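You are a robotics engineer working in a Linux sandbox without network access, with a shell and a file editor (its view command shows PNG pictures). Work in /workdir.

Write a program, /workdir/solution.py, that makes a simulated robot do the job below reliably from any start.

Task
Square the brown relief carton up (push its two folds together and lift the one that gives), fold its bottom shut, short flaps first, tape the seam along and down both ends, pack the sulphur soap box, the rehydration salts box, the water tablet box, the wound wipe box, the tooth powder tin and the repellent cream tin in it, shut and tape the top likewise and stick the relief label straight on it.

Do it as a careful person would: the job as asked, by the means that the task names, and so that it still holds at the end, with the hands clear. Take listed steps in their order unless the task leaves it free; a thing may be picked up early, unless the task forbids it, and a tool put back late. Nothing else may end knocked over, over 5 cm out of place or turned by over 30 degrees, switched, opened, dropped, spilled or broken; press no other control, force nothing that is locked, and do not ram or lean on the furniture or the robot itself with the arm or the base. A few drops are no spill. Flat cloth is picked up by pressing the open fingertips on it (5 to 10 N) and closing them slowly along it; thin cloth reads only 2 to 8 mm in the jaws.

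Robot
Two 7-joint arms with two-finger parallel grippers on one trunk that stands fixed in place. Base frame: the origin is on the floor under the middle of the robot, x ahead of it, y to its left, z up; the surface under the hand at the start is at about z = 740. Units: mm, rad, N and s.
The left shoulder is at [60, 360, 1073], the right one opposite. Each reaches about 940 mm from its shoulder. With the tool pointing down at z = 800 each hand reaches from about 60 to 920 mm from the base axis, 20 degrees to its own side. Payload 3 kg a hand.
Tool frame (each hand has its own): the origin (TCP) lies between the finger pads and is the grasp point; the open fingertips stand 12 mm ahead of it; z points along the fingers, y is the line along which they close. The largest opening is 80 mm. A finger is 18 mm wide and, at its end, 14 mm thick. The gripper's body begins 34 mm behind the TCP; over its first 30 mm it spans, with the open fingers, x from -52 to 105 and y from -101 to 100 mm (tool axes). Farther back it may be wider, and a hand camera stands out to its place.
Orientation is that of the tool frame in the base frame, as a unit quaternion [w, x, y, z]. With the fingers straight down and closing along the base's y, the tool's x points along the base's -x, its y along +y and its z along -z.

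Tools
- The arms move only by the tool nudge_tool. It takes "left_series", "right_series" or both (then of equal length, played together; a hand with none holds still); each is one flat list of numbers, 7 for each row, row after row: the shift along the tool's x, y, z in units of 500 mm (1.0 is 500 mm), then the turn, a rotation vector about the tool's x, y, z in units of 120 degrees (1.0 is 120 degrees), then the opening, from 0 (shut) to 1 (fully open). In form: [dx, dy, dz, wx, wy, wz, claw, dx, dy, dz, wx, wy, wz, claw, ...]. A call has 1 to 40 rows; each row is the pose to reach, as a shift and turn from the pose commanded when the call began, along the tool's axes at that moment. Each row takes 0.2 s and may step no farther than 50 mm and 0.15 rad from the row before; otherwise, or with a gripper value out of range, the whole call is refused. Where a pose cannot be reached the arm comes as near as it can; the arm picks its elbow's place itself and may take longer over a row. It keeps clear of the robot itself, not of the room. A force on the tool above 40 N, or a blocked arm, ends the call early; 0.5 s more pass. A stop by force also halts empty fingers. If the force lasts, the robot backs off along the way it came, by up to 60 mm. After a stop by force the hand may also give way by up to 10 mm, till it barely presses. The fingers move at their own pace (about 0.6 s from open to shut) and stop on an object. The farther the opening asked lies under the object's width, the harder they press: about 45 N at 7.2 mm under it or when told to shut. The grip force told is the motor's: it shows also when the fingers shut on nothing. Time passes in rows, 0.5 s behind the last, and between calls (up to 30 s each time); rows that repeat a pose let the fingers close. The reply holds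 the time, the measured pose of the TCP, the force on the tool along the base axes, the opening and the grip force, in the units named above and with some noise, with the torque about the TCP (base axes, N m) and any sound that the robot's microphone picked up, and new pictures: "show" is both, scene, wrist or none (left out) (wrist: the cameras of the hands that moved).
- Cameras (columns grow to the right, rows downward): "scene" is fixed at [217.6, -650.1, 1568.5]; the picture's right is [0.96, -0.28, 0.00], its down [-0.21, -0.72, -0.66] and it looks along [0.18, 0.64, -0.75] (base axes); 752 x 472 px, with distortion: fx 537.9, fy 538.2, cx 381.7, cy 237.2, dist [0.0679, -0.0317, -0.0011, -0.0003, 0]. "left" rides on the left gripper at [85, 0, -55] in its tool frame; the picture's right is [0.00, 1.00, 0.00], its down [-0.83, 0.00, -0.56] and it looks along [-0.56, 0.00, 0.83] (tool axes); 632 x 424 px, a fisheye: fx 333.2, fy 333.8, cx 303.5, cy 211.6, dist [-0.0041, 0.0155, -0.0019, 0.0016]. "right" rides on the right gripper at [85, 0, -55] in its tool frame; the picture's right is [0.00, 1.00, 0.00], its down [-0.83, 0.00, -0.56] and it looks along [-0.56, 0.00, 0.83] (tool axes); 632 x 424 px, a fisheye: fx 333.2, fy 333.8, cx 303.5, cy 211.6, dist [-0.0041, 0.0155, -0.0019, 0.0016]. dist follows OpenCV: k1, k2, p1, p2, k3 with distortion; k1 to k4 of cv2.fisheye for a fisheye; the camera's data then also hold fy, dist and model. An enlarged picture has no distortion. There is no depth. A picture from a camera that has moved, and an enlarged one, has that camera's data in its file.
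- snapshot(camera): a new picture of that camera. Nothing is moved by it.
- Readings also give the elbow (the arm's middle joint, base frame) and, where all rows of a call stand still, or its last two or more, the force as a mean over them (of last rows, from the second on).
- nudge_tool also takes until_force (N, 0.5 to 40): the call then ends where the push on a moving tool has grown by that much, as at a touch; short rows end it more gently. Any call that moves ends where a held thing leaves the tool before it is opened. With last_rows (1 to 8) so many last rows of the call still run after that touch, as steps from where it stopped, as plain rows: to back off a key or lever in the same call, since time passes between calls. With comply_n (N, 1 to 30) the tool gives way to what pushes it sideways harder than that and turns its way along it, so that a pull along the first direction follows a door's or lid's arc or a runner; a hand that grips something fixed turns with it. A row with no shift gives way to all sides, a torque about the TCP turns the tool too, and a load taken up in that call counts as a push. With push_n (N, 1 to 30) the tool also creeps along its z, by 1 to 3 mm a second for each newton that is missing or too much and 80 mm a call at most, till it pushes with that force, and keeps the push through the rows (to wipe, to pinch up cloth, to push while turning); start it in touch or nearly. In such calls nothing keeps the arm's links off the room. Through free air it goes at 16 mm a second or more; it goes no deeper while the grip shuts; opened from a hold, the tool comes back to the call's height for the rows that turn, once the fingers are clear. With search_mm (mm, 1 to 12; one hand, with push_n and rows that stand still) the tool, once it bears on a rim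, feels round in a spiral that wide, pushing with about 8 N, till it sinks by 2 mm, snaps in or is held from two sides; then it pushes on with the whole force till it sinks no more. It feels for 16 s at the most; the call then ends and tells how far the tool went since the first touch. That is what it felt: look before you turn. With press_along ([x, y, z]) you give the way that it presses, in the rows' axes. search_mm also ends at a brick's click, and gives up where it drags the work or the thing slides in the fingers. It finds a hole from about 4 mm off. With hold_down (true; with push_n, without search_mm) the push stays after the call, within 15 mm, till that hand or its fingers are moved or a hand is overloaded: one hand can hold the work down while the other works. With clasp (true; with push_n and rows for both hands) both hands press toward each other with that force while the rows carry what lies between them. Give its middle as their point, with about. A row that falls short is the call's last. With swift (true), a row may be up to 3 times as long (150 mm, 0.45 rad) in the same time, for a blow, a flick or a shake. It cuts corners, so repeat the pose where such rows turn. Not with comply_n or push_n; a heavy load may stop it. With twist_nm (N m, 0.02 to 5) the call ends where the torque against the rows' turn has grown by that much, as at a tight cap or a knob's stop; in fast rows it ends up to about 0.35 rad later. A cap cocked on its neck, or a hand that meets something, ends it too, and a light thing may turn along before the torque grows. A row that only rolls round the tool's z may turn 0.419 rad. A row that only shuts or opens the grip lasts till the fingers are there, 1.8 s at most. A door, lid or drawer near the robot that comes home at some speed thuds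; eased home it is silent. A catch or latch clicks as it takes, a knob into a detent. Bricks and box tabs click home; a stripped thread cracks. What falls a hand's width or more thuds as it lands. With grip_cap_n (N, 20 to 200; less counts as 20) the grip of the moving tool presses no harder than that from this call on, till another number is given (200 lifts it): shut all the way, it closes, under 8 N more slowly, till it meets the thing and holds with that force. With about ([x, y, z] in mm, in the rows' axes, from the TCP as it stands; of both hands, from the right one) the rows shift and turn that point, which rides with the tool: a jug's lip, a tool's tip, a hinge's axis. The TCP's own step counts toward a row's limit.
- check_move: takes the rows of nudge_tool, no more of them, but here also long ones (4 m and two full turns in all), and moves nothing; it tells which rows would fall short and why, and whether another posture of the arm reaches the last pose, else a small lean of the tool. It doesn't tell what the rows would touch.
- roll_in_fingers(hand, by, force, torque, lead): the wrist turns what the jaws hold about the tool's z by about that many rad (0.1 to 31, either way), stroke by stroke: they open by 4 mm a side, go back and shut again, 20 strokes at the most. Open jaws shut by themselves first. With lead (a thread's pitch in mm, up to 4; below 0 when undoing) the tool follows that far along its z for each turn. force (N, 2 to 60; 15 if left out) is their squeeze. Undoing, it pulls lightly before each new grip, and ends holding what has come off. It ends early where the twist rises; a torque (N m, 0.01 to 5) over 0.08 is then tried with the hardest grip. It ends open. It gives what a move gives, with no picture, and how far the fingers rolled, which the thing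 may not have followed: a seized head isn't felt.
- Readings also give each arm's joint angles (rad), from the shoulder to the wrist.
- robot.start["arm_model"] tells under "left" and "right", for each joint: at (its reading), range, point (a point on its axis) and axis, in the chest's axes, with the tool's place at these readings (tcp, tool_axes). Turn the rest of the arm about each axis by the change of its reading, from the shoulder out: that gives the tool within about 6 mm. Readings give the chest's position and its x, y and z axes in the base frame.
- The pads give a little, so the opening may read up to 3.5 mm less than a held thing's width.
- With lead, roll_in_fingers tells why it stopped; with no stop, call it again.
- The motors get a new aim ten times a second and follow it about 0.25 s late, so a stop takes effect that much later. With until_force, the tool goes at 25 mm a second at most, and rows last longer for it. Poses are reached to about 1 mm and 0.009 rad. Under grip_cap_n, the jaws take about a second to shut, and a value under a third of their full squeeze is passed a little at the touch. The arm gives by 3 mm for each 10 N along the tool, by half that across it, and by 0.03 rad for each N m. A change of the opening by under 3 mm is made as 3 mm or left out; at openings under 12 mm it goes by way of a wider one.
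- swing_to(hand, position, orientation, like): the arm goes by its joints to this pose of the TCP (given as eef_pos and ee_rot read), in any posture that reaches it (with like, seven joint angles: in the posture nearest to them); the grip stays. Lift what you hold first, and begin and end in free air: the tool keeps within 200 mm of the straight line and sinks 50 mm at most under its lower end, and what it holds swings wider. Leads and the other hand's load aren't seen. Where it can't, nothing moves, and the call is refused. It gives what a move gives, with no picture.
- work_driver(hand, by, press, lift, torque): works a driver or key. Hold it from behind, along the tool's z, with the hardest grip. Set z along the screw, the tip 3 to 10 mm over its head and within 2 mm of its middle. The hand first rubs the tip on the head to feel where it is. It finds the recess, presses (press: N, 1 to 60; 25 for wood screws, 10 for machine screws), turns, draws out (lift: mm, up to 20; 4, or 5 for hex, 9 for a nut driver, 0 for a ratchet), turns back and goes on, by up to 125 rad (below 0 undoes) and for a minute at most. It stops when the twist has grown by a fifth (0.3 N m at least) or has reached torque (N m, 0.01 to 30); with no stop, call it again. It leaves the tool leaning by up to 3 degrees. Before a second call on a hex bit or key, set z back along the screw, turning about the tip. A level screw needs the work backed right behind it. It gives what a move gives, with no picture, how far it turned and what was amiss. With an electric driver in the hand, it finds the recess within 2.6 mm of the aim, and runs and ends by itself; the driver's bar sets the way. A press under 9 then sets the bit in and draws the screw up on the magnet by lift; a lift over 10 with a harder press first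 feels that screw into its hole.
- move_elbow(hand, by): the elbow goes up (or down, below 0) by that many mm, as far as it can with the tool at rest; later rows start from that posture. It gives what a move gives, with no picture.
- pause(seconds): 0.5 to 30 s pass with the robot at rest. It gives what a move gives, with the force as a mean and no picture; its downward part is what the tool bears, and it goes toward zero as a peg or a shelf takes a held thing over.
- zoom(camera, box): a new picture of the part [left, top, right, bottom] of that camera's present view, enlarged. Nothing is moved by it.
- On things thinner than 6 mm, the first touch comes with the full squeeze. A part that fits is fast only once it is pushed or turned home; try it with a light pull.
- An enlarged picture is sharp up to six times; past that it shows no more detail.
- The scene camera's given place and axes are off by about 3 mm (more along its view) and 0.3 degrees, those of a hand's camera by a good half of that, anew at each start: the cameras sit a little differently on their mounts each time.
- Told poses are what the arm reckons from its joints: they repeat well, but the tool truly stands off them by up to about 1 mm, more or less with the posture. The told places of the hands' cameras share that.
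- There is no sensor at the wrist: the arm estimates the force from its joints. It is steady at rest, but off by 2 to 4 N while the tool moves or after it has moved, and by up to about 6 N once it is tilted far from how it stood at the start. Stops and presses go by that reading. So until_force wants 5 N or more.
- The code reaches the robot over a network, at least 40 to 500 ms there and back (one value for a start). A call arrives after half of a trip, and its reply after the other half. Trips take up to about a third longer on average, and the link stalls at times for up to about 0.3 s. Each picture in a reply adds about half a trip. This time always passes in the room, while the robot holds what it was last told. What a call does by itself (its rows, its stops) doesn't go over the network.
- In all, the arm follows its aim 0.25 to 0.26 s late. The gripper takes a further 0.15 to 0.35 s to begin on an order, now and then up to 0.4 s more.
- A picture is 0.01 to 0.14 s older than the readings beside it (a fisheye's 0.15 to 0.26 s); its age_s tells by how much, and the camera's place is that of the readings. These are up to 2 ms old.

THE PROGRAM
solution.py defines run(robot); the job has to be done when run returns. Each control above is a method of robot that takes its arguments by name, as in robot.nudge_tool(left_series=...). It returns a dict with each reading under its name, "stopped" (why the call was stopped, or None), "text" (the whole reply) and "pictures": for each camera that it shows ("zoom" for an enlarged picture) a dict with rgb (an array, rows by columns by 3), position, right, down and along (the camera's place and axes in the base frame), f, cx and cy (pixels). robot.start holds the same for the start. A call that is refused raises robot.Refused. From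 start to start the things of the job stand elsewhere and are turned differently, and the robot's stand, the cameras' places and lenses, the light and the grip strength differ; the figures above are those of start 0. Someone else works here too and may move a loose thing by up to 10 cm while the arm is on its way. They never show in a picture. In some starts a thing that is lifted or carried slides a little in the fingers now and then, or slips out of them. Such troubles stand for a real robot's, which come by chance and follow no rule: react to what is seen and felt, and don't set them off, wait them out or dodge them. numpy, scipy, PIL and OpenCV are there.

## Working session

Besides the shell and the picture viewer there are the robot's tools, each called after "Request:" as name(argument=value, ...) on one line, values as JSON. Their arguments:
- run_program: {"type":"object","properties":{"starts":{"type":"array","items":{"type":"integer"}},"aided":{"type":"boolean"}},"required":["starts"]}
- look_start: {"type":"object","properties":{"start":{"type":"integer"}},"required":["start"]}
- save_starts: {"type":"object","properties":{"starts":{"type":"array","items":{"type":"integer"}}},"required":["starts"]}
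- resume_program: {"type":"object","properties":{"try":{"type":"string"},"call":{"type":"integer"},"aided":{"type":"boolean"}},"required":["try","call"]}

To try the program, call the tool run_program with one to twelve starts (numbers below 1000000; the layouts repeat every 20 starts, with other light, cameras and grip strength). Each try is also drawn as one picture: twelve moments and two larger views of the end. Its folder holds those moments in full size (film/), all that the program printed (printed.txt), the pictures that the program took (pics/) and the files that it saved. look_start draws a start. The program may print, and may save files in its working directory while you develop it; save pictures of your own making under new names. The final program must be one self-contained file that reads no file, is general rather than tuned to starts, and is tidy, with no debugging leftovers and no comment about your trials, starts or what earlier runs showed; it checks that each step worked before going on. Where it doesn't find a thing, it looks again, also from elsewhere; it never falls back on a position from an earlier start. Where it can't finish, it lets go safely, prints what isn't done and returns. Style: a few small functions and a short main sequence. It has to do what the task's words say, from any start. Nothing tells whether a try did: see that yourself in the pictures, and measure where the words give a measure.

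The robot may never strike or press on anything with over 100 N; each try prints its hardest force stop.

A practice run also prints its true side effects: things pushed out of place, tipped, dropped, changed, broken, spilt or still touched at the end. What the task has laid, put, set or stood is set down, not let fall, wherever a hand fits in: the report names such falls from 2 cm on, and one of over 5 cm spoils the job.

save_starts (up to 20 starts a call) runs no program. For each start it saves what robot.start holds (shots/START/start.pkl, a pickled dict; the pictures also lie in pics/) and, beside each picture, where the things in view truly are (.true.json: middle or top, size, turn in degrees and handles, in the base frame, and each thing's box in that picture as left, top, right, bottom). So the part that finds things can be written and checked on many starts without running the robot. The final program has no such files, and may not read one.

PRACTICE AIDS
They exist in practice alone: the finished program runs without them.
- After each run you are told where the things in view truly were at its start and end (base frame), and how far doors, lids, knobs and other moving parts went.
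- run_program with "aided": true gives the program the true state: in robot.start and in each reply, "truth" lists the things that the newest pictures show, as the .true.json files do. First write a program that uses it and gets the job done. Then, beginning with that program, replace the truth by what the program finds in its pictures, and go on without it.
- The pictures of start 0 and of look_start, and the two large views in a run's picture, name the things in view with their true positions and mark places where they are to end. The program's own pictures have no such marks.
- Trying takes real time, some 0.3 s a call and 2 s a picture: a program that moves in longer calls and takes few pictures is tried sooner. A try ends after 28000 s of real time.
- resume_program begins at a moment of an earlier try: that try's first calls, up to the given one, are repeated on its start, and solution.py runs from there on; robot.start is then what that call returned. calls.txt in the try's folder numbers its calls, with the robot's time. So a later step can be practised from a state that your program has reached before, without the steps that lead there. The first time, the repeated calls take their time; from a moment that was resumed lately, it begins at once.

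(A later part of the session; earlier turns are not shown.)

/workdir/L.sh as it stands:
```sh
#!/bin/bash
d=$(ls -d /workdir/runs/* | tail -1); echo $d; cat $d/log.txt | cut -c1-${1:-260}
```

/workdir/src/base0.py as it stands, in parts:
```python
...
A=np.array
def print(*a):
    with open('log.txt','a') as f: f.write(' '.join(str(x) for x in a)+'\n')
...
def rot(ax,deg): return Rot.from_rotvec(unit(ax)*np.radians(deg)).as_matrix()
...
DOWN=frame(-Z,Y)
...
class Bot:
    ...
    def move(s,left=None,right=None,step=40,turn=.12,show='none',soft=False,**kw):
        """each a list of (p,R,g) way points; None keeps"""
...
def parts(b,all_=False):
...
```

```bash
cd /workdir; cat src/gun.py; cat src/sq.py; cat devlib.py; cat kin.py; cat mont.py; ls shots/8 shots/8/pics; cat shots/8/pics/*scene.true.json | head -150
```

```text
sd=lambda a:np.sin(np.radians(a)); cd=lambda a:np.cos(np.radians(a))
ROLLER=A([139,-52,30.])
def pickgun(b,g,ga=-45,phi=0,flip=False):
    Rg=rot(Z,g['yaw']); o=A([*g['centre'][:2],740])
    gp=A([ga,-19.5,30.]); Rt=rot(Y,-phi)@down(180 if flip else 0)
    p=o+Rg@gp; R=Rg@Rt
    b.move(right=[(p+[0,0,150],R,60),(p+[0,0,50],R)])
    b.move(right=(p,R),step=15)
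    b.move(right=[(p,R,0)]*5)
    b.move(right=(p+[0,0,40],R),step=10,show='both'); parts(b,True)
    return gp,Rt
def gunpose(grip,roller,Rg):
    gp,Rt=grip
    return A(roller,float)+Rg@(gp-ROLLER),Rg@Rt
def RG(psi):
    a=A([sd(psi),0,-cd(psi)]); r=A([cd(psi),0,sd(psi)]); return np.column_stack([a,r,np.cross(a,r)])
def sq(b):
    b.move(right=([403,-330,900],down(-90),80),left=([353,-60,960],down(-90),45))
    b.move(right=([403,-330,780],None))
    b.move(right=([403,-330,755],None),step=3,until_force=6)
    p=b.cmd['right'][0]+[0,0,-2]
    b.move(right=[(p,None)]*3+[(p+[-55,-10,0],None)],step=10)
    b.move(right=(p+[-50,0,130],None),show='scene'); parts(b)
    c=T(b,'brown relief carton'); Rc=rot(Z,c['yaw']+90); o=A([*c['centre'][:2],740])
    P=lambda u,v,z:o+Rc@A([u,v,z])
    RL=Rc@down(-90); RR=Rc@down(-90)
    b.move(left=(P(0,125,160),RL,45),right=(P(0,-315,160),RR,45))
    b.move(left=(P(0,125,30),RL),right=(P(0,-315,30),RR))
    b.move(left=(P(0,125,13),RL),right=(P(0,-315,13.5),RR),step=10)
    b.move(left=(P(0,112,13),RL),right=(P(0,-303,13.5),RR),step=3)
    def arc(t,c): 
        t=np.radians(t); return (P(0,-110-190*np.cos(t)-9+c,13.5+190*(np.sin(t)-.035)),RR)
    b.move(left=(P(0,111,13),RL),right=[arc(t,8) for t in (4,6,8,10)])
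    b.move(left=(P(0,117,13),RL),right=[arc(t,c) for t,c in ((13,7),(16,6),(20,4),(25,2),(30,1))])
    b.move(left=(P(0,119,13),RL),right=[arc(t,0) for t in range(35,51,5)],show='scene'); parts(b)
    return P,Rc
import numpy as np, json, cv2, sys, glob
from PIL import Image
exec(open('/workdir/src/base0.py').read().split('def run(')[0].replace("def print(*a):","def _p(*a):"))
def loadpic(f):
    f=f.replace('.png','')
    d=json.load(open(f+'.json')); d={k:(np.array(v) if isinstance(v,list) else v) for k,v in d.items()}
    d['rgb']=np.array(Image.open(f+'.png').convert('RGB')); return d
def ortho(pic,o,ex,ey,nx,ny):
    g=np.stack(np.meshgrid(np.arange(nx),np.arange(ny)),-1).astype(float)
    P=A(o)+g[...,:1]*A(ex)+g[...,1:]*A(ey)
    uv=project(pic,P.reshape(-1,3)).reshape(ny,nx,2).astype(np.float32)
    return cv2.remap(pic['rgb'],uv[...,0],uv[...,1],cv2.INTER_LINEAR)
def ray(pic,u,v):
    x=(u-pic['cx'])/pic['f']; y=(v-pic['cy'])/pic.get('fy',pic['f'])
    if pic.get('model')=='fisheye':
        d=pic['dist']; td=np.hypot(x,y)+1e-9; t=td
        for _ in range(8): t=td/(1+t*t*(d[0]+t*t*(d[1]+t*t*(d[2]+t*t*d[3]))))
        c=A([x/td*np.sin(t),y/td*np.sin(t),np.cos(t)])
    elif 'dist' in pic:
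        q=cv2.undistortPoints(A([[[x,y]]]),np.eye(3),pic['dist'])[0,0]; c=unit([*q,1])
    else: c=unit([x,y,1])
    return c[0]*pic['right']+c[1]*pic['down']+c[2]*pic['along']
def onz(pic,u,v,z):
    d=ray(pic,u,v); return pic['position']+d*(z-pic['position'][2])/d[2]
def tri(obs):
    M=np.zeros((3,3));r=np.zeros(3)
    for pic,u,v in obs:
        d=ray(pic,u,v); Q=np.eye(3)-np.outer(d,d); M+=Q; r+=Q@pic['position']
    return np.linalg.solve(M,r)
import numpy as np, pickle
from scipy.spatial.transform import Rotation as Rot
from devlib import *
S=pickle.load(open('/workdir/shots/3/start.pkl','rb')); M=S['arm_model']; CH=A(S['chest position'])
def rod(a,t):
    K=A([[0,-a[2],a[1]],[a[2],0,-a[0]],[-a[1],a[0],0]]); return np.eye(3)+np.sin(t)*K+(1-np.cos(t))*K@K
def fk(h,q):
    m=M[h]; R=np.eye(3); t=np.zeros(3); P=[];Ax=[]
    for i in range(7):
        a=unit(m['axis'][i]); p=A(m['point'][i]); P.append(R@p+t+CH); Ax.append(R@a)
        Q=rod(a,q[i]-m['at'][i]); t=t+R@(p-Q@p); R=R@Q
    return R@A(m['tcp'])+t+CH,R@A(m['tool_axes']).T,A(P),A(Ax)
def ik(h,q,p,R,q0=None,n=30,k=.1):
    q=A(q,float); lo,hi=A(M[h]['range']).T
    for _ in range(n):
        c,Rc,P,Ax=fk(h,q); e=np.r_[(p-c)/300,Rot.from_matrix(R@Rc.T).as_rotvec()]
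        J=np.vstack([np.cross(Ax,c-P).T/300,Ax.T]); Ji=J.T@np.linalg.inv(J@J.T+1e-3*np.eye(6))
        d=Ji@e
        if q0 is not None: d+=(np.eye(7)-np.linalg.pinv(J)@J)@(A(q0)-q)*k
        q=np.clip(q+np.clip(d,-.3,.3),lo,hi)
    c,Rc,P,Ax=fk(h,q)
    return q,np.linalg.norm(p-c),Rot.from_matrix(R@Rc.T).magnitude(),P
def path(h,q,W,q0=None,show=True):
    p,R=fk(h,q)[:2]; lo,hi=A(M[h]['range']).T
    for p1,R1 in W:
        p1=A(p1,float); rv=Rot.from_matrix(R.T@R1).as_rotvec(); m=int(max(1,np.linalg.norm(p1-p)/40,np.linalg.norm(rv)/.15))
        for j in range(1,m+1): q,e,er,P=ik(h,q,p+(p1-p)*j/m,R@Rot.from_rotvec(rv*j/m).as_matrix(),q0,n=4 if j<m else 12)
        p,R=p1,R1
        if show: print(h[0],p1.round(),'q',q.round(2),'marg',np.minimum(q-lo,hi-q).min().round(2),'err',round(e),round(er,2),'elb',P[3].round(),'wr',P[4].round())
    return q
import sys,numpy as np
from PIL import Image,ImageDraw
def mont(files,out,cols=2,w=None):
    ims=[Image.open(f).convert('RGB') for f in files]
    if w: ims=[i.resize((w,int(i.height*w/i.width)),Image.LANCZOS) for i in ims]
    W=max(i.width for i in ims);H=max(i.height for i in ims)
    rows=(len(ims)+cols-1)//cols
    M=Image.new('RGB',(W*cols,H*rows))
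    for k,(i,f) in enumerate(zip(ims,files)):
        d=ImageDraw.Draw(i); d.text((3,3),f.split('/')[-1],fill=(255,255,0))
        M.paste(i,(k%cols*W,k//cols*H))
    M.save(out)
if __name__=='__main__':
    import os
    if os.path.exists('/workdir/v/m.png'): os.remove('/workdir/v/m.png')
    a=sys.argv[1:]; cols=int(a[0]); w=int(a[1]); mont(a[2:],'/workdir/v/m.png',cols,w or None)
shots/8:
pics
start.pkl

shots/8/pics:
000_left.json
000_left.png
000_left.true.json
000_right.json
000_right.png
000_right.true.json
000_scene.json
000_scene.png
000_scene.true.json
{"time_s": 0.0, "things": [{"name": "brown relief carton", "centre": [403.0, -235.0, 742.0], "size": [220.0, 91.0, 4.0], "yaw": -90.0, "tilt": 0, "foot_top_z": [740.0, 743.0]}, {"name": "sulphur soap box", "centre": [279.0, -74.0, 754.0], "size": [78.0, 48.0, 28.0], "yaw": 87.0, "tilt": 0, "foot_top_z": [740.0, 768.0], "box": [219, 265, 259, 306]}, {"name": "brown relief carton inside", "top": [363.0, -235.0, 838.0], "size": [208.0, 178.0], "yaw": -90.0}, {"name": "rehydration salts box", "centre": [400.0, 62.0, 756.0], "size": [72.0, 48.0, 32.0], "yaw": -102.0, "tilt": 0, "foot_top_z": [740.0, 772.0], "box": [240, 215, 275, 248]}, {"name": "water tablet box", "centre": [271.0, 114.0, 752.0], "size": [70.0, 42.0, 24.0], "yaw": 140.0, "tilt": 0, "foot_top_z": [740.0, 764.0], "box": [193, 234, 209, 250]}, {"name": "wound wipe box", "centre": [604.0, 161.0, 755.0], "size": [66.0, 50.0, 30.0], "yaw": -171.0, "tilt": 0, "foot_top_z": [740.0, 770.0], "box": [294, 174, 328, 198]}, {"name": "tooth powder tin", "centre": [418.0, 173.0, 757.0], "size": [46.0, 46.0, 34.0], "yaw": -168.0, "tilt": 0, "foot_top_z": [740.0, 774.0], "box": [228, 197, 251, 220]}, {"name": "repellent cream tin", "centre": [504.0, 170.0, 754.0], "size":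 [50.0, 50.0, 28.0], "yaw": 111.0, "tilt": 0, "foot_top_z": [740.0, 768.0], "box": [262, 188, 285, 208]}, {"name": "relief label", "centre": [516.0, -34.0, 815.0], "size": [91.0, 110.0, 0.0], "yaw": -90.0, "tilt": 0, "foot_top_z": [814.0, 816.0], "box": [293, 190, 362, 225]}, {"name": "carton leaflet", "centre": [757.0, -330.0, 873.0], "size": [420.0, 193.0, 265.0], "yaw": -90.0, "tilt": 0, "foot_top_z": [740.0, 1005.0], "box": [406, 95, 664, 332]}, {"name": "label feeder", "centre": [544.0, -34.0, 777.0], "size": [120.0, 118.0, 75.0], "yaw": -90.0, "tilt": 0, "foot_top_z": [740.0, 815.0], "box": [302, 185, 378, 252]}, {"name": "brown relief carton back top flap", "centre": [497.0, -425.0, 752.0], "handles": [[537.0, -425.0, 752.0]], "moves": "turns", "axis": [0.0, 1.0, 0.0], "pivot": [449.0, -425.0, 752.0], "now": 0.0, "shut_open": [90.0, 0.0], "box": [394, 290, 529, 386]}, {"name": "brown relief carton left top flap", "centre": [493.0, -220.0, 749.0], "handles": [[533.0, -220.0, 749.0]], "moves": "turns", "axis": [0.0, 1.0, -0.03], "pivot": [445.0, -220.0, 749.0], "now": 0.0, "shut_open": [90.0, 0.0], "box": [328, 249, 428, 312]}, {"name": "brown relief carton right top flap", "centre": [493.0, -440.0, 745.0], "handles": [[533.0, -440.0, 745.0]], "moves": "turns", "axis": [0.0, -1.0, 0.03], "pivot": [445.0, -440.0, 745.0], "now": -0.0, "shut_open": [90.0, 0.0], "box": [490, 358, 527, 387]}, {"name": "brown relief carton front top flap", "centre": [497.0, -235.0, 742.0], "handles": [[537.0, -235.0, 742.0]], "moves": "turns", "axis": [0.0, -1.0, 0.0], "pivot": [449.0, -235.0, 742.0], "now": 0.0, "shut_open": [90.0, 0.0], "box": [392, 292, 428, 312]}, {"name": "brown relief carton back wall", "centre": [403.0, -425.0, 752.0], "moves": "turns", "axis": [-1.0, 0.0, 0.0], "pivot":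 [403.0, -535.0, 750.0], "now": 178.0, "shut_open": [90.0, 0.0], "box": [349, 312, 491, 422]}]}
```

View /workdir/start0/pics/000_scene.png

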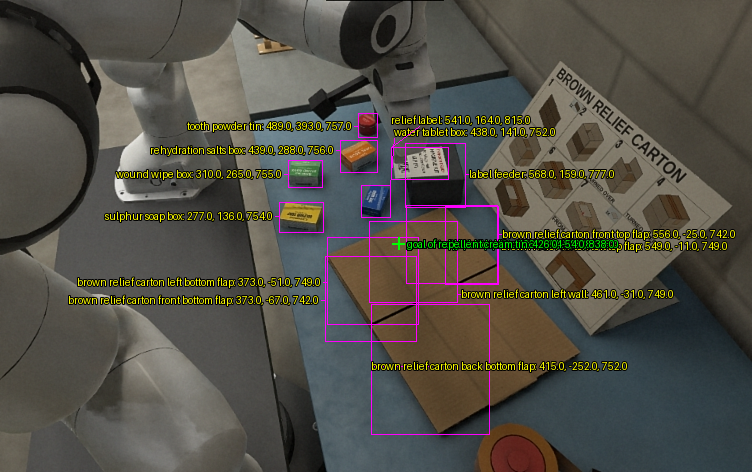

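```bash
cd /workdir; ./L.sh; ls runs/025_start8 runs/025_start8/pics runs/025_start8/film; cat runs/025_start8/calls.txt | cut -c1-150 | tail -22; python3 -c "
import json
for t in json.load(open('shots/8/pics/000_scene.true.json'))['things']: print({k:v for k,v in t.items() if k!='box'})" | tail -12
```

```text
/workdir/runs/025_start8
[157] l [408, -81, 1078] e[0, 0, 0] 0.00 F[1, -2, -1] 
[157] r [465, -294, 1088] e[-1, 0, -1] 0.01 F[1, -1, 0] 
   q [0.937, -0.143, 0.01, 2.414, 1.138, 0.276, -1.381] [0.365, -0.438, -0.183, 2.468, -0.093, 1.114, 1.555]
[158] l [421, -130, 974] e[0, -1, 0] 0.00 F[0, -1, 0] 
[158] r [464, -294, 979] e[-1, 0, 0] 0.01 F[2, 0, 0] 
[160] r [464, -294, 938] e[-1, -1, 1] 0.01 F[1, -1, 3] 
   T C [433.0, -175.0, 881.0] yaw -165.0 tilt 90 | fbf 0 | kbf 0 | ktf 0 | kw 88 | lbf 90 | lw 92 | rbf 90 | rtf -0 | rw 92
[162] r [468, -300, 943] e[0, -1, 4] 0.03 F[0, 0, 12] 
   T C [440.0, -180.0, 890.0] yaw -165.0 tilt 93 | fbf 0 | kbf -9 | ktf 1 | kw 90 | lbf 90 | lw 90 | rbf 90 | rtf -0 | rw 90
   q [0.967, 0.192, 0.038, 2.21, 1.672, 0.204, -1.894] [0.407, -0.124, -0.417, 2.571, 0.553, 0.901, 0.915]
[164] l [442, -206, 971] e[0, 1, 0] 0.00 F[0, 5, 2] 
   T C [451.0, -210.0, 901.0] yaw -165.0 tilt 97 | fbf 6 | ftf 1 | kbf 1 | kw 91 | lbf 96 | lw 89 | rbf 98 | rw 89
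[166] r [498, -416, 1099] e[-1, 0, 0] 0.00 F[0, 0, -1] 
   T C [450.0, -211.0, 916.0] yaw -165.0 tilt 101 | fbf 1 | ftf 1 | kbf 1 | lbf 72 | lw 90 | rbf 73 | rtf -0 | rw 90
[168] l [448, -226, 946] e[0, 0, 0] 0.00 F[1, 1, -1] 
   T C [460.0, -245.0, 882.0] yaw -165.0 tilt 90 | fbf 2 | ftf 1 | kbf 1 | kw 91 | lbf 71 | lw 89 | rbf 73 | rtf -0 | rw 89
[172] r [468, -485, 1123] e[-1, 0, 1] 0.01 F[1, 0, 1] 
[175] r [496, -408, 998] e[0, -1, 4] 0.01 F[-1, -1, 9] 
   q [1.26, 0.475, -0.271, 1.913, 0.799, 0.356, -0.96] [1.182, -0.63, -1.367, 2.396, -0.244, 1.07, -1.78]
[178] r [478, -324, 973] e[8, -18, 27] 0.05 F[3, -9, 12] in row 10 (right hand): the force on the tool passed its limit at 61 N (
HALT stopped in row 10 (right hand): the force on the tool passed its limit at 61 N (the readings are from after the stop); the commanded pose is now the measured one
runs/025_start8:
calls.txt
film
film.png
log.txt
pics
printed.txt
solution.py

runs/025_start8/film:
00_135s.png
01_142s.png
02_150s.png
03_160s.png
04_162s.png
05_164s.png
06_164s.png
07_166s.png
08_168s.png
09_178s.png
10_179s.png
11_179s.png

runs/025_start8/pics:
066_scene.json
066_scene.png
069_right.json
069_right.png
069_scene.json
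069_scene.png
070_right.json
070_right.png
070_scene.json
070_scene.png
071_left.json
071_left.png
071_scene.json
071_scene.png
072_scene.json
072_scene.png
073_scene.json
073_scene.png
076_scene.json
076_scene.png
077_scene.json
077_scene.png
33 98.9 s nudge_tool
34 100.7 s nudge_tool
35 102.2 s nudge_tool
36 103.7 s nudge_tool
37 134.7 s pause
38 137.0 s nudge_tool
39 141.1 s nudge_tool
40 142.4 s nudge_tool
41 145.2 s nudge_tool
42 148.4 s nudge_tool
43 150.5 s nudge_tool
44 156.8 s nudge_tool
45 158.1 s nudge_tool
46 159.8 s nudge_tool
47 161.7 s nudge_tool
48 163.9 s nudge_tool
49 166.1 s nudge_tool
50 167.7 s nudge_tool
51 171.9 s nudge_tool
52 175.4 s nudge_tool
53 178.2 s nudge_tool
54 178.6 s snapshot
{'name': 'water tablet box', 'centre': [271.0, 114.0, 752.0], 'size': [70.0, 42.0, 24.0], 'yaw': 140.0, 'tilt': 0, 'foot_top_z': [740.0, 764.0]}
{'name': 'wound wipe box', 'centre': [604.0, 161.0, 755.0], 'size': [66.0, 50.0, 30.0], 'yaw': -171.0, 'tilt': 0, 'foot_top_z': [740.0, 770.0]}
{'name': 'tooth powder tin', 'centre': [418.0, 173.0, 757.0], 'size': [46.0, 46.0, 34.0], 'yaw': -168.0, 'tilt': 0, 'foot_top_z': [740.0, 774.0]}
{'name': 'repellent cream tin', 'centre': [504.0, 170.0, 754.0], 'size': [50.0, 50.0, 28.0], 'yaw': 111.0, 'tilt': 0, 'foot_top_z': [740.0, 768.0]}
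{'name': 'relief label', 'centre': [516.0, -34.0, 815.0], 'size': [91.0, 110.0, 0.0], 'yaw': -90.0, 'tilt': 0, 'foot_top_z': [814.0, 816.0]}
{'name': 'carton leaflet', 'centre': [757.0, -330.0, 873.0], 'size': [420.0, 193.0, 265.0], 'yaw': -90.0, 'tilt': 0, 'foot_top_z': [740.0, 1005.0]}
{'name': 'label feeder', 'centre': [544.0, -34.0, 777.0], 'size': [120.0, 118.0, 75.0], 'yaw': -90.0, 'tilt': 0, 'foot_top_z': [740.0, 815.0]}
{'name': 'brown relief carton back top flap', 'centre': [497.0, -425.0, 752.0], 'handles': [[537.0, -425.0, 752.0]], 'moves': 'turns', 'axis': [0.0, 1.0, 0.0], 'pivot': [449.0, -425.0, 752.0], 'now': 0.0, 'shut_open': [90.0, 0.0]}
{'name': 'brown relief carton left top flap', 'centre': [493.0, -220.0, 749.0], 'handles': [[533.0, -220.0, 749.0]], 'moves': 'turns', 'axis': [0.0, 1.0, -0.03], 'pivot': [445.0, -220.0, 749.0], 'now': 0.0, 'shut_open': [90.0, 0.0]}
{'name': 'brown relief carton right top flap', 'centre': [493.0, -440.0, 745.0], 'handles': [[533.0, -440.0, 745.0]], 'moves': 'turns', 'axis': [0.0, -1.0, 0.03], 'pivot': [445.0, -440.0, 745.0], 'now': -0.0, 'shut_open': [90.0, 0.0]}
{'name': 'brown relief carton front top flap', 'centre': [497.0, -235.0, 742.0], 'handles': [[537.0, -235.0, 742.0]], 'moves': 'turns', 'axis': [0.0, -1.0, 0.0], 'pivot': [449.0, -235.0, 742.0], 'now': 0.0, 'shut_open': [90.0, 0.0]}
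{'name': 'brown relief carton back wall', 'centre': [403.0, -425.0, 752.0], 'moves': 'turns', 'axis': [-1.0, 0.0, 0.0], 'pivot': [403.0, -535.0, 750.0], 'now': 178.0, 'shut_open': [90.0, 0.0]}
```

```bash
cd /workdir; python3 mont.py 2 0 runs/025_start8/pics/069_scene.png runs/025_start8/pics/069_right.png runs/025_start8/pics/071_scene.png runs/025_start8/pics/071_left.png
```

```text
(no output)
```

View /workdir/v/m.png

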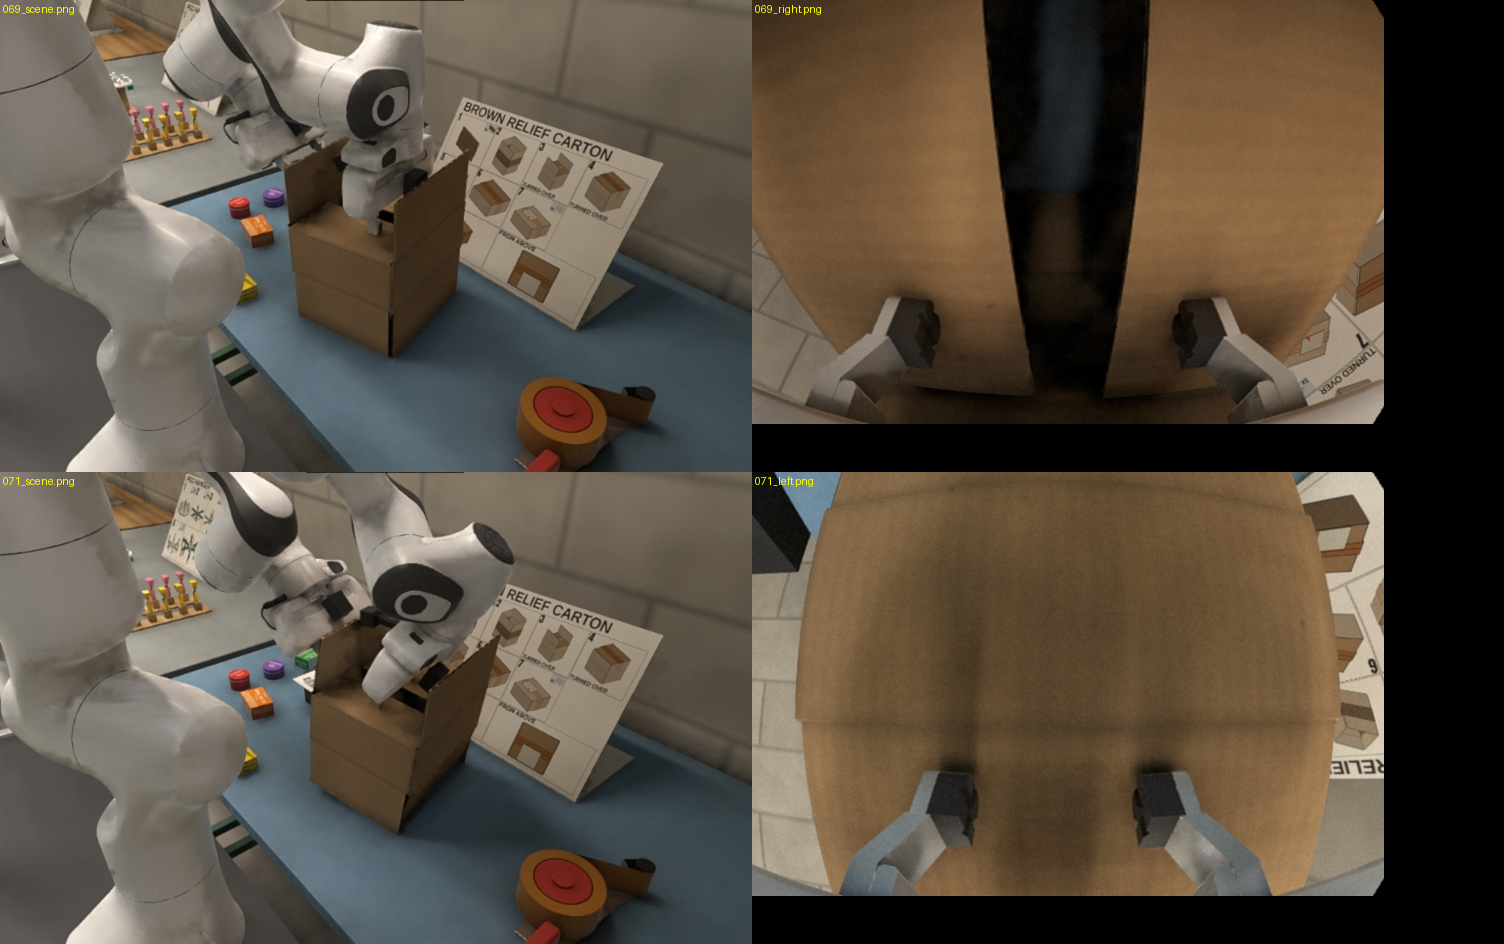

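```bash
cd /workdir; sed -n '/^sd=/,$p' runs/023_start8/solution.py; cat runs/023_start8/log.txt | cut -c1-200; echo; sed -n '/^sd=/,$p' runs/022_start8/solution.py;  sed -n '/^sd=/,$p' runs/020_start8/solution.py; sed -n '/^sd=/,$p' runs/024_start8/solution.py
```

```text
sd=lambda a:np.sin(np.radians(a)); cd=lambda a:np.cos(np.radians(a))
def J(b): print('   q',b.last['left_joint angles'],b.last['right_joint angles'])
def main(b):
    def hands(mid,Q,gap,al=90,g=60):
        out={}
        for h,s in(('left',1),('right',-1)):
            R=Q@rot(X,-s*al)@down(s*90)
            out[h]=(mid+Q@A([0,s*gap/2,0])-R[:,2]*12,R,g)
        return out
    mid=(b.cmd['left'][0]+b.cmd['right'][0])/2; Rc=rot(Z,-1); Q=Rc@rot(Y,-90)
    Rc=rot(Z,-1.3); o=A([453,-289.5,926.5])
    def push(f,al,rho=42,out=0):
        W={}
        for h,s in(('left',1),('right',-1)):
            R=Rc@rot(X,-s*al)@DOWN
            W[h]=(o+Rc@A([24,s*(113+out-rho*sd(f)),rho*cd(f)])-s*14*R[:,1]-12*R[:,2],R,0)
        return W
    def go(K,**kw):
        W=[push(*k) for k in K]
        b.move(left=[w['left'] for w in W],right=[w['right'] for w in W],show='both',**kw); parts(b)
    b.move(**hands(mid+[0,0,100],Rc,320))
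    go([(0,75,42,40)]); J(b)
    go([(f,max(35,75-f*.6)) for f in range(0,46,15)])
    go([(f,max(35,75-f*.6)) for f in range(60,91,15)])
    go([(f,35) for f in (100,110)])
    go([(f,32) for f in (118,125)])
    b.r.pause(seconds=30)
    go([(90,35),(60,40),(30,50,60),(0,50,100,60)])
    b.r.pause(seconds=10); see(b)
[93] l [494, -119, 981] e[0, 0, 0] 0.01 F[-2, -1, 0] 
[93] r [487, -462, 980] e[0, 1, -1] 0.01 F[1, 1, 4] 
[96] l [481, -129, 986] e[0, 0, 1] 0.01 F[-1, -2, 0] w0.0 g22.4 
[96] r [474, -450, 985] e[1, 1, 0] 0.01 F[0, 1, 3] w0.0 g21.3 
   T C [356.0, -288.0, 881.0] yaw -91.0 tilt 90 | fbf 0 | ftf 0 | kbf 0 | kw 90 | lbf 0 | ltf 0 | lw 90 | rbf 0 | rtf -0 | rw 90
   q [0.26, 0.335, 0.461, 2.14, 1.881, 0.831, -0.949] [1.272, -0.714, -1.838, 2.307, 0.475, 1.328, -0.66]
[99] l [480, -205, 976] e[1, 2, 1] 0.01 F[1, 2, 2] w0.0 g23.2 
[99] r [475, -373, 976] e[0, 0, 1] 0.00 F[0, -4, 5] w0.0 g21.7 
   T C [356.0, -286.0, 881.0] yaw -91.0 tilt 90 | fbf 0 | ftf 0 | kbf 0 | kw 90 | lbf 42 | ltf 0 | lw 90 | rbf 42 | rtf -0 | rw 90
[101] l [479, -224, 948] e[0, -1, 4] 0.01 F[1, -4, 6] w0.0 g23.4 
[101] r [475, -354, 946] e[-1, 2, 1] 0.01 F[-1, 2, 7] w0.0 g21.6 
   T C [356.0, -286.0, 881.0] yaw -92.0 tilt 90 | fbf 0 | ftf 1 | kbf 0 | kw 90 | lbf 82 | lw 90 | rbf 86 | rtf -0 | rw 90
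[102] l [478, -224, 933] e[0, -2, 3] 0.01 F[2, -5, 4] w0.0 g23.1 
[102] r [474, -356, 931] e[-1, 3, 1] 0.01 F[0, 6, 5] w0.0 g21.5 
   T C [355.0, -286.0, 881.0] yaw -92.0 tilt 90 | fbf 0 | kbf 0 | kw 90 | lbf 102 | ltf 0 | lw 90 | rbf 106 | rtf -0 | rw 90
[104] l [479, -220, 922] e[0, -3, 2] 0.01 F[1, -7, 3] w0.0 g23.1 
[104] r [474, -360, 920] e[-1, 3, 0] 0.01 F[1, 7, 4] w0.0 g21.2 
   T C [355.0, -286.0, 881.0] yaw -91.0 tilt 90 | fbf 0 | kbf 0 | kw 90 | lbf 118 | ltf 0 | lw 90 | rbf 120 | rtf -0 | rw 90
[137] l [482, -117, 1045] e[1, 0, 0] 0.01 F[1, -1, 0] w0.0 g22.9 
[137] r [473, -463, 1045] e[0, 0, 0] 0.01 F[0, 1, 2] w0.0 g21.5 
   T C [355.0, -287.0, 881.0] yaw -92.0 tilt 90 | fbf 0 | kbf 0 | kw 90 | lbf 72 | ltf 0 | lw 90 | rbf 73 | rw 90
   T C [355.0, -287.0, 881.0] yaw -92.0 tilt 90 | fbf 0 | kbf 0 | kw 90 | lbf 72 | ltf 0 | lw 90 | rbf 73 | rw 90

sd=lambda a:np.sin(np.radians(a)); cd=lambda a:np.cos(np.radians(a))
def J(b): print('   q',b.last['left_joint angles'],b.last['right_joint angles'])
def main(b):
    def hands(mid,Q,gap,al=90,g=60):
        out={}
        for h,s in(('left',1),('right',-1)):
            R=Q@rot(X,-s*al)@down(s*90)
            out[h]=(mid+Q@A([0,s*gap/2,0])-R[:,2]*12,R,g)
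        return out
    mid=(b.cmd['left'][0]+b.cmd['right'][0])/2; Rc=rot(Z,-1); Q=Rc@rot(Y,-90)
    for h,w in hands(mid,Q,218).items(): b.cmd[h]=w[:2]
    mid=A([490,-290,945.])
    b.move(**hands(mid,Q,218))
    b.move(**hands(mid,Rc,218),show='scene'); parts(b); J(b)
    mid[2]=885
    b.move(**hands(mid,Rc,218),step=10)
    b.move(**hands(mid-[0,0,15],Rc,218),step=3,until_force=6)
    mid=(b.cmd['left'][0]+b.cmd['right'][0])/2
    b.move(**hands(mid,Rc,280),step=8,show='scene'); parts(b)
    c=T(b,'brown relief carton'); o=A(c['centre'])+Rc@A([96,0,45.5]); print(o)
    def push(f,al,rho=42,out=0):
        W={}
        for h,s in(('left',1),('right',-1)):
            R=Rc@rot(X,-s*al)@DOWN
            W[h]=(o+Rc@A([24,s*(113+out-rho*sd(f)),rho*cd(f)])-s*14*R[:,1]-12*R[:,2],R,0)
        return W
    def go(K,**kw):
        W=[push(*k) for k in K]
        b.move(left=[w['left'] for w in W],right=[w['right'] for w in W],show='both',**kw); parts(b)
    b.move(**hands(mid+[0,0,100],Rc,320))
    go([(0,75,42,40)]); J(b)
    go([(f,max(35,75-f*.6)) for f in range(0,46,15)])
    go([(f,max(35,75-f*.6)) for f in range(60,91,15)])
    go([(f,35) for f in (100,110)])
    go([(f,32) for f in (118,125)])
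    b.r.pause(seconds=30)
    go([(90,35),(60,40),(30,50,60),(0,50,100,60)])
    b.r.pause(seconds=10); see(b)
sd=lambda a:np.sin(np.radians(a)); cd=lambda a:np.cos(np.radians(a))
def main(b):
    o=A([357,-246,740.]); Rc=rot(Z,-1)
    P=lambda u,v,z:o+Rc@A([u,v,z])
    RL=Rc@down(-90); RR=Rc@down(90)
    def dia(t,g,al,ar,vb,c=0,zb=0):
        g0=np.degrees(np.arctan2(190*sd(t),220+190*cd(t))); e=max(0,g0-g)
        L=A([vb+220*cd(e),zb+2+220*sd(e)]); R=A([vb-190*cd(t-e),zb+2+190*sd(t-e)])
        l=(P(0,L[0]+(9-c)*cd(al),L[1]-9*sd(al)+11),Rc@rot(X,-al)@down(-90))
        r=(P(0,R[0]-(9-c)*cd(ar),R[1]-9*sd(ar)+5),Rc@rot(X,ar)@down(90))
        return l,r
    def go(K,**kw):
        W=[dia(*k) for k in K]
        b.move(left=[w[0] for w in W],right=[w[1] for w in W],show='scene',**kw); parts(b)
    k=lambda t:(t,11,max(0,t-75)*.3,max(0,t-75)*.15,-110-(t-30)*.7)
    go([k(t) for t in (114,118,122,126)])
    b.r.pause(seconds=30)
    go([k(t) for t in range(122,101,-4)])
    go([k(t) for t in range(98,85,-4)])
    pl,pr=b.cmd['left'][0],b.cmd['right'][0]
    b.move(left=(pl+[0,60,60],None),right=(pr+[0,-40,60],None),show='scene'); parts(b)
    for i in range(4):
        b.last=b.r.pause(seconds=5*2**min(i,2)); see(b)
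sd=lambda a:np.sin(np.radians(a)); cd=lambda a:np.cos(np.radians(a))
def J(b): print('   q',b.last['left_joint angles'],b.last['right_joint angles'])
def main(b):
    o=A([452,-289,926.5]); 
    def pin(o,yaw,dz=0,g=0): return (o+rot(Z,yaw)@A([-97,0,75+dz]),down(90+yaw),g)
    b.move(left=([420,50,1150],DOWN,60),right=pin(o,-1.7,120,60)); J(b)
    b.move(right=pin(o,-1.7,0,60)); b.move(right=[pin(o,-1.7)]*5,show='scene'); parts(b)
    o2=A([460,-270,926.5])
    b.move(right=[pin(o+(o2-o)*t,-1.7-73.3*t,1) for t in np.linspace(0,1,12)],show='scene'); parts(b); J(b)
    b.move(right=[pin(o2,-75,0,60)]*4+[pin(o2,-75,80,60)],show='scene'); parts(b)
    o=o2; Rc=rot(Z,15)
    def push(f,al,rho=58,out=0):
        W={}
        for h,s in(('left',1),('right',-1)):
            R=Rc@rot(X,-s*al)@down(-s*90)
            W[h]=(o+Rc@A([0,s*(97+out-rho*sd(f)+3*cd(f)),rho*cd(f)+5*sd(f)])+(9 if f+al<90 else -9 if f>75 else 0)*R[:,0]-12*R[:,2],R,50)
        return W
    def go(K,**kw):
        W=[push(*k) for k in K]
        b.move(left=[w['left'] for w in W],right=[w['right'] for w in W],show='both',**kw); parts(b)
    go([(0,10,170,40),(0,25,62,30)]); J(b)
    go([(f,25) for f in range(0,31,10)])
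    go([(f,25) for f in range(40,61,10)])
    go([(f,25) for f in (70,80)])
    go([(f,25) for f in (85,90)])
    b.r.pause(seconds=30)
    go([(70,25),(45,25),(30,25,80),(0,10,170,40)])
    b.r.pause(seconds=10); see(b)
```

```bash
cd /workdir; cat > src/e1.py <<'EOF'
sd=lambda a:np.sin(np.radians(a)); cd=lambda a:np.cos(np.radians(a))
def J(b): print('   q',b.last['left_joint angles'],b.last['right_joint angles'])
def main(b):
    Rc=rot(Z,-1.5); o=A([452,-289.5,926.5])
    def push(f,al,rho=42,out=0):
        W={}
        for h,s in(('left',1),('right',-1)):
            R=Rc@rot(X,-s*al)@DOWN
            W[h]=(o+Rc@A([24,s*(113+out-rho*sd(f)),rho*cd(f)])-s*14*R[:,1]-12*R[:,2],R,0)
        return W
    def go(K,**kw):
        W=[push(*k) for k in K]
        b.move(left=[w['left'] for w in W],right=[w['right'] for w in W],show='scene',**kw); parts(b)
    for top,n in ((125,4),(135,0),(135,1),(145,0),(145,1),(155,1)):
        print('fold',top,n*30)
        go([(30,45,60),(60,40),(90,35),(110,35),(120,32)]+[(f,min(32,32-(f-125)*.6)) for f in range(125,top+1,5)])
        for i in range(n): b.r.pause(seconds=30)
        go([(120,32),(90,35),(60,40),(30,45,60)])
EOF
cat src/base0.py src/e1.py > solution.py
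```

```text
(no output)
```

Request:
resume_program(try="023_start8", call=38, aided=true)

```text
start 8: the program ran to its end; ended at 381 s after 19 calls; force stops 0; side effects: none; picture: runs/026_start8/film.png
truly, at the start (base frame, mm): brown relief carton middle [403.0, -235.0, 742.0], turned -90.0 degrees; sulphur soap box middle [279.0, -74.0, 754.0], turned 87.0 degrees; brown relief carton inside top [363.0, -235.0, 838.0], turned -90.0 degrees; rehydration salts box middle [400.0, 62.0, 756.0], turned -102.0 degrees; water tablet box middle [271.0, 114.0, 752.0], turned 140.0 degrees; wound wipe box middle [604.0, 161.0, 755.0], turned -171.0 degrees; tooth powder tin middle [418.0, 173.0, 757.0], turned -168.0 degrees; repellent cream tin middle [504.0, 170.0, 754.0], turned 111.0 degrees; relief label middle [516.0, -34.0, 815.0], turned -90.0 degrees; carton leaflet middle [757.0, -330.0, 873.0], turned -90.0 degrees; label feeder middle [544.0, -34.0, 777.0], turned -90.0 degrees; brown relief carton back top flap middle [497.0, -425.0, 752.0], turned to 0.0 degrees (shut 90.0, open 0.0); brown relief carton left top flap middle [493.0, -220.0, 749.0], turned to 0.0 degrees (shut 90.0, open 0.0); brown relief carton right top flap middle [493.0, -440.0, 745.0], turned to -0.0 degrees (shut 90.0, open 0.0); brown relief carton front top flap middle [497.0, -235.0, 742.0], turned to 0.0 degrees (shut 90.0, open 0.0); brown relief carton back wall middle [403.0, -425.0, 752.0], turned to 178.0 degrees (shut 90.0, open 0.0)
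truly, at the end (base frame, mm): brown relief carton middle [355.0, -287.0, 881.0], turned -90.0 degrees; sulphur soap box middle [279.0, -74.0, 754.0], turned 87.0 degrees; brown relief carton inside top [451.0, -288.0, 921.0], turned -90.0 degrees; rehydration salts box middle [400.0, 62.0, 756.0], turned -102.0 degrees; wound wipe box middle [604.0, 161.0, 755.0], turned -171.0 degrees; tooth powder tin middle [418.0, 173.0, 757.0], turned -168.0 degrees; repellent cream tin middle [504.0, 170.0, 754.0], turned 111.0 degrees; relief label middle [516.0, -34.0, 815.0], turned -90.0 degrees; brown relief carton right bottom flap middle [452.0, -354.0, 924.0], turned to 89.1 degrees (shut 90.0, open 0.0); brown relief carton left bottom flap middle [451.0, -226.0, 923.0], turned to 90.0 degrees (shut 90.0, open 0.0); brown relief carton back bottom flap middle [548.0, -293.0, 975.0], turned to 0.3 degrees (shut 90.0, open 0.0); brown relief carton right wall middle [451.0, -402.0, 881.0], turned to 88.5 degrees (shut 90.0, open 0.0); brown relief carton left wall middle [452.0, -178.0, 881.0], turned to 88.5 degrees (shut 90.0, open 0.0); brown relief carton front bottom flap middle [355.0, -287.0, 975.0], turned to 0.0 degrees (shut 90.0, open 0.0); brown relief carton back wall middle [548.0, -293.0, 881.0], turned to 91.5 degrees (shut 90.0, open 0.0); brown relief carton right top flap middle [450.0, -402.0, 792.0], turned to -0.0 degrees (shut 90.0, open 0.0)
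truly, parts that move: brown relief carton back top flap turns from 90 (shut) to 0 (open) degrees: 0 at the start, 0 to 0 on the way, 0 at the end; brown relief carton left top flap turns from 90 (shut) to 0 (open) degrees: 0 at the start, 0 to 0 on the way, -0 at the end; brown relief carton right top flap turns from 90 (shut) to 0 (open) degrees: -0 at the start, -0 to -0 on the way, -0 at the end; brown relief carton front top flap turns from 90 (shut) to 0 (open) degrees: 0 at the start, 0 to 0 on the way, 0 at the end; brown relief carton back wall turns from 90 (shut) to 0 (open) degrees: 178 at the start, 90 to 178 on the way, 91.5 at the end; brown relief carton left bottom flap turns from 90 (shut) to 0 (open) degrees: 71.8 at the start, 71.8 to 146.9 on the way, 90 at the end; brown relief carton right bottom flap turns from 90 (shut) to 0 (open) degrees: 73.3 at the start, 73.3 to 145.6 on the way, 89.1 at the end; brown relief carton left wall turns from 90 (shut) to 0 (open) degrees: 90 at the start, 88.5 to 90 on the way, 88.5 at the end
```

```bash
cd /workdir; ./L.sh 170
```

```text
/workdir/runs/026_start8
fold 125 120
[140] l [477, -219, 922] e[-1, -2, 2] 0.01 F[1, -3, 2] w0.0 g23.0 
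[140] r [474, -361, 920] e[0, 2, 0] 0.00 F[0, 4, 4] w0.0 g21.1 
   T C [355.0, -286.0, 881.0] yaw -91.0 tilt 90 | kbf 0 | kw 90 | lbf 120 | ltf 0 | lw 90 | rbf 121 | rtf -0 | rw 90
[264] l [478, -208, 997] e[0, 0, 0] 0.01 F[0, -1, -2] w0.0 g22.6 
[264] r [474, -371, 996] e[0, 1, 0] 0.01 F[1, 0, 1] w0.0 g22.1 
   T C [355.0, -286.0, 881.0] yaw -91.0 tilt 90 | fbf 0 | kbf 0 | kw 90 | lbf 73 | lw 90 | rbf 73 | rtf -0 | rw 90
fold 135 0
[267] l [477, -216, 915] e[-1, -2, 1] 0.01 F[1, -5, 3] w0.0 g22.5 
[267] r [474, -364, 913] e[0, 2, 0] 0.00 F[0, 4, 2] w0.0 g21.7 
   T C [355.0, -286.0, 881.0] yaw -91.0 tilt 90 | kbf 0 | kw 91 | lbf 130 | ltf -0 | lw 89 | rbf 132 | rtf -0 | rw 89
[268] l [478, -208, 996] e[0, 1, 0] 0.01 F[0, -1, 0] w0.0 g23.5 
[268] r [474, -371, 997] e[0, 0, 0] 0.00 F[1, 0, 1] w0.0 g22.0 
   T C [354.0, -286.0, 881.0] yaw -91.0 tilt 90 | fbf 0 | kbf 0 | kw 91 | lbf 75 | ltf -0 | lw 89 | rbf 76 | rw 89
fold 135 30
[271] l [477, -216, 915] e[-1, -2, 1] 0.00 F[1, -3, 1] w0.0 g22.3 
[271] r [474, -364, 914] e[0, 2, 1] 0.00 F[1, 5, 1] w0.0 g21.7 
   T C [354.0, -286.0, 881.0] yaw -91.0 tilt 90 | kbf 0 | kw 91 | lbf 132 | ltf -0 | lw 89 | rbf 132 | rtf -0 | rw 89
[304] l [478, -208, 996] e[-1, 1, 0] 0.01 F[0, 0, -1] w0.0 g22.9 
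[304] r [473, -372, 997] e[-1, 0, 0] 0.00 F[0, -1, 1] w0.0 g21.5 
   T C [354.0, -286.0, 881.0] yaw -91.0 tilt 90 | fbf 0 | kbf 0 | kw 91 | lbf 80 | ltf -0 | lw 89 | rbf 80 | rw 89
fold 145 0
[306] l [478, -212, 910] e[0, -2, 2] 0.02 F[0, -3, 3] w0.0 g22.7 
[306] r [473, -368, 909] e[-1, 1, 1] 0.02 F[2, 3, 3] w0.0 g21.5 
   T C [354.0, -286.0, 881.0] yaw -91.0 tilt 90 | kbf 0 | kw 91 | lbf 141 | ltf -0 | lw 89 | rbf 141 | rtf -0 | rw 89
[309] l [478, -208, 997] e[0, 0, 0] 0.00 F[0, 0, 0] w0.0 g22.6 
[309] r [474, -370, 997] e[0, 1, 0] 0.00 F[2, -1, 0] w0.0 g21.1 
   T C [354.0, -286.0, 881.0] yaw -91.0 tilt 90 | fbf 0 | kbf 0 | kw 91 | lbf 82 | ltf -0 | lw 89 | rbf 82 | rw 89
fold 145 30
[312] l [478, -212, 910] e[0, -1, 2] 0.02 F[-1, -3, 3] w0.0 g22.3 
[312] r [474, -368, 909] e[0, 2, 1] 0.02 F[2, 4, 2] w0.0 g21.6 
   T C [354.0, -286.0, 882.0] yaw -91.0 tilt 90 | kbf 0 | kw 91 | lbf 141 | ltf -0 | lw 89 | rbf 141 | rtf -0 | rw 89
[344] l [478, -208, 997] e[0, 0, 0] 0.00 F[1, -2, -1] w0.0 g22.5 
[344] r [474, -371, 997] e[0, 1, 0] 0.00 F[0, 0, 0] w0.0 g21.9 
   T C [354.0, -286.0, 881.0] yaw -91.0 tilt 90 | fbf 0 | kbf 0 | kw 91 | lbf 86 | lw 89 | rbf 86 | rtf -0 | rw 89
fold 155 30
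[348] l [478, -208, 912] e[0, -2, 8] 0.07 F[-4, -4, 10] w0.0 g23.0 
[348] r [474, -371, 909] e[1, 3, 6] 0.09 F[6, 5, 9] w0.0 g21.0 
   T C [354.0, -287.0, 881.0] yaw -91.0 tilt 90 | kbf 0 | kw 91 | lbf 146 | ltf -0 | lw 89 | rbf 144 | rtf -0 | rw 89
[380] l [478, -208, 997] e[0, 0, 0] 0.00 F[0, 0, 0] w0.0 g22.6 
[380] r [475, -371, 997] e[1, 1, 0] 0.00 F[1, -1, 1] w0.0 g21.6 
   T C [355.0, -287.0, 881.0] yaw -90.0 tilt 90 | fbf 0 | kbf 0 | kw 92 | lbf 90 | lw 88 | rbf 89 | rtf -0 | rw 88
```

```bash
cd /workdir; ls runs/01[234]_start3/pics | head -80; sed -n '/^def main/,$p' runs/014_start3/solution.py; sed -n '/^def main/,$p' runs/013_start3/solution.py; tail -3 runs/026_start8/calls.txt; ls v
```

```text
runs/012_start3/pics:
000_left.json
000_left.png
000_right.json
000_right.png
000_scene.json
000_scene.png
005_right.json
005_right.png
005_scene.json
005_scene.png
007_left.json
007_left.png
007_right.json
007_right.png
007_scene.json
007_scene.png
014_scene.json
014_scene.png
015_scene.json
015_scene.png
016_scene.json
016_scene.png
017_scene.json
017_scene.png
018_scene.json
018_scene.png
022_left.json
022_left.png
023_scene.json
023_scene.png

runs/013_start3/pics:
000_left.json
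000_left.png
000_right.json
000_right.png
000_scene.json
000_scene.png
005_right.json
005_right.png
005_scene.json
005_scene.png
008_scene.json
008_scene.png
009_scene.json
009_scene.png
010_left.json
010_left.png
010_right.json
010_right.png
010_scene.json
010_scene.png
017_scene.json
017_scene.png
018_scene.json
018_scene.png
019_scene.json
019_scene.png
020_scene.json
020_scene.png
021_scene.json
021_scene.png
023_left.json
023_left.png
024_zoom.json
024_zoom.png

runs/014_start3/pics:
029_left.json
029_left.png
035_scene.json
035_scene.png
036_scene.json
036_scene.png
037_left.json
037_left.png
038_zoom.json
038_zoom.png
043_scene.json
def main(b):
    grip=(A([-45,-19.5,30.]),rot(Y,-18)@DOWN)
    b.move(left=look([400,-70,750],[0,-1,-1.2],380,X))
    def stroke(psi,x0,x1,y,zs):
        b.move(right=gunpose(grip,[x0,y,790],RG(psi)))
        b.move(right=gunpose(grip,[x0,y,750],RG(psi)),step=3,until_force=6)
        z=b.cmd['right'][0][2]-gunpose(grip,[0,0,0],RG(psi))[0][2]; print('z',z)
        b.move(right=[gunpose(grip,[x0,y,z-4],RG(psi))]*5)
        b.move(right=gunpose(grip,[x1,y,z-4],RG(psi)),step=5,show='scene'); parts(b,True)
        b.move(right=gunpose(grip,[x1,y,z+30],RG(psi)),step=6,show='scene'); parts(b,True)
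        b.last['pictures']={}
        zoomat(b,'left',[400,y,770],110)
    stroke(20,420,340,-70,0)
    stroke(-35,430,350,-70,0)
def main(b):
    g={'centre':[427,-501,769],'yaw':2}
    grip=pickgun(b,g,ga=-45,phi=16)
    b.r.pause(seconds=2); b.move(right=[(None,None)]*4); print(b.last['right_torque'],b.last['right_force']); see(b,all_=True)
    b.move(right=(b.cmd['right'][0]+[0,0,230],None),show='scene'); parts(b,True)
    b.move(right=gunpose(grip,[520,-300,860],RG(20)),left=([330,-20,850],down(-90),80),show='both'); parts(b,True)
    b.move(left=([330,-20,775],None))
    b.move(left=([330,-20,750],None),step=3,until_force=6)
    b.move(left=(b.cmd['left'][0]-[0,0,5],None))
    b.move(right=gunpose(grip,[520,-300,785],RG(20)))
    b.move(right=gunpose(grip,[520,-300,750],RG(20)),step=3,until_force=6)
    z=b.cmd['right'][0][2]-gunpose(grip,[0,0,0],RG(20))[0][2]; print('z',z)
    b.move(right=[gunpose(grip,[520,-300,z-4],RG(20))]*3,show='scene'); parts(b,True)
    for x in(490,440,380):
        b.move(right=gunpose(grip,[x,-300,z-4],RG(20)),step=6,show='scene'); parts(b,True)
    b.move(right=gunpose(grip,[370,-300,z+30],RG(20)),step=6,show='scene'); parts(b,True)
    b.move(left=([330,-20,950],None))
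    b.move(left=look([420,-300,780],[0,-1,-.9],330,X),show='wrist')
    zoomat(b,'left',[420,-300,780],130)
55 347.6 s nudge_tool
56 378.4 s pause
57 380.4 s nudge_tool
m.png
m1.png
sc0.png
sc12.png
sc16.png
sc4.png
sc8.png
```

```bash
cd /workdir; python3 mont.py 2 640 runs/013_start3/pics/024_zoom.png runs/014_start3/pics/038_zoom.png runs/013_start3/pics/018_scene.png runs/013_start3/pics/005_right.png
```

```text
(no output)
```

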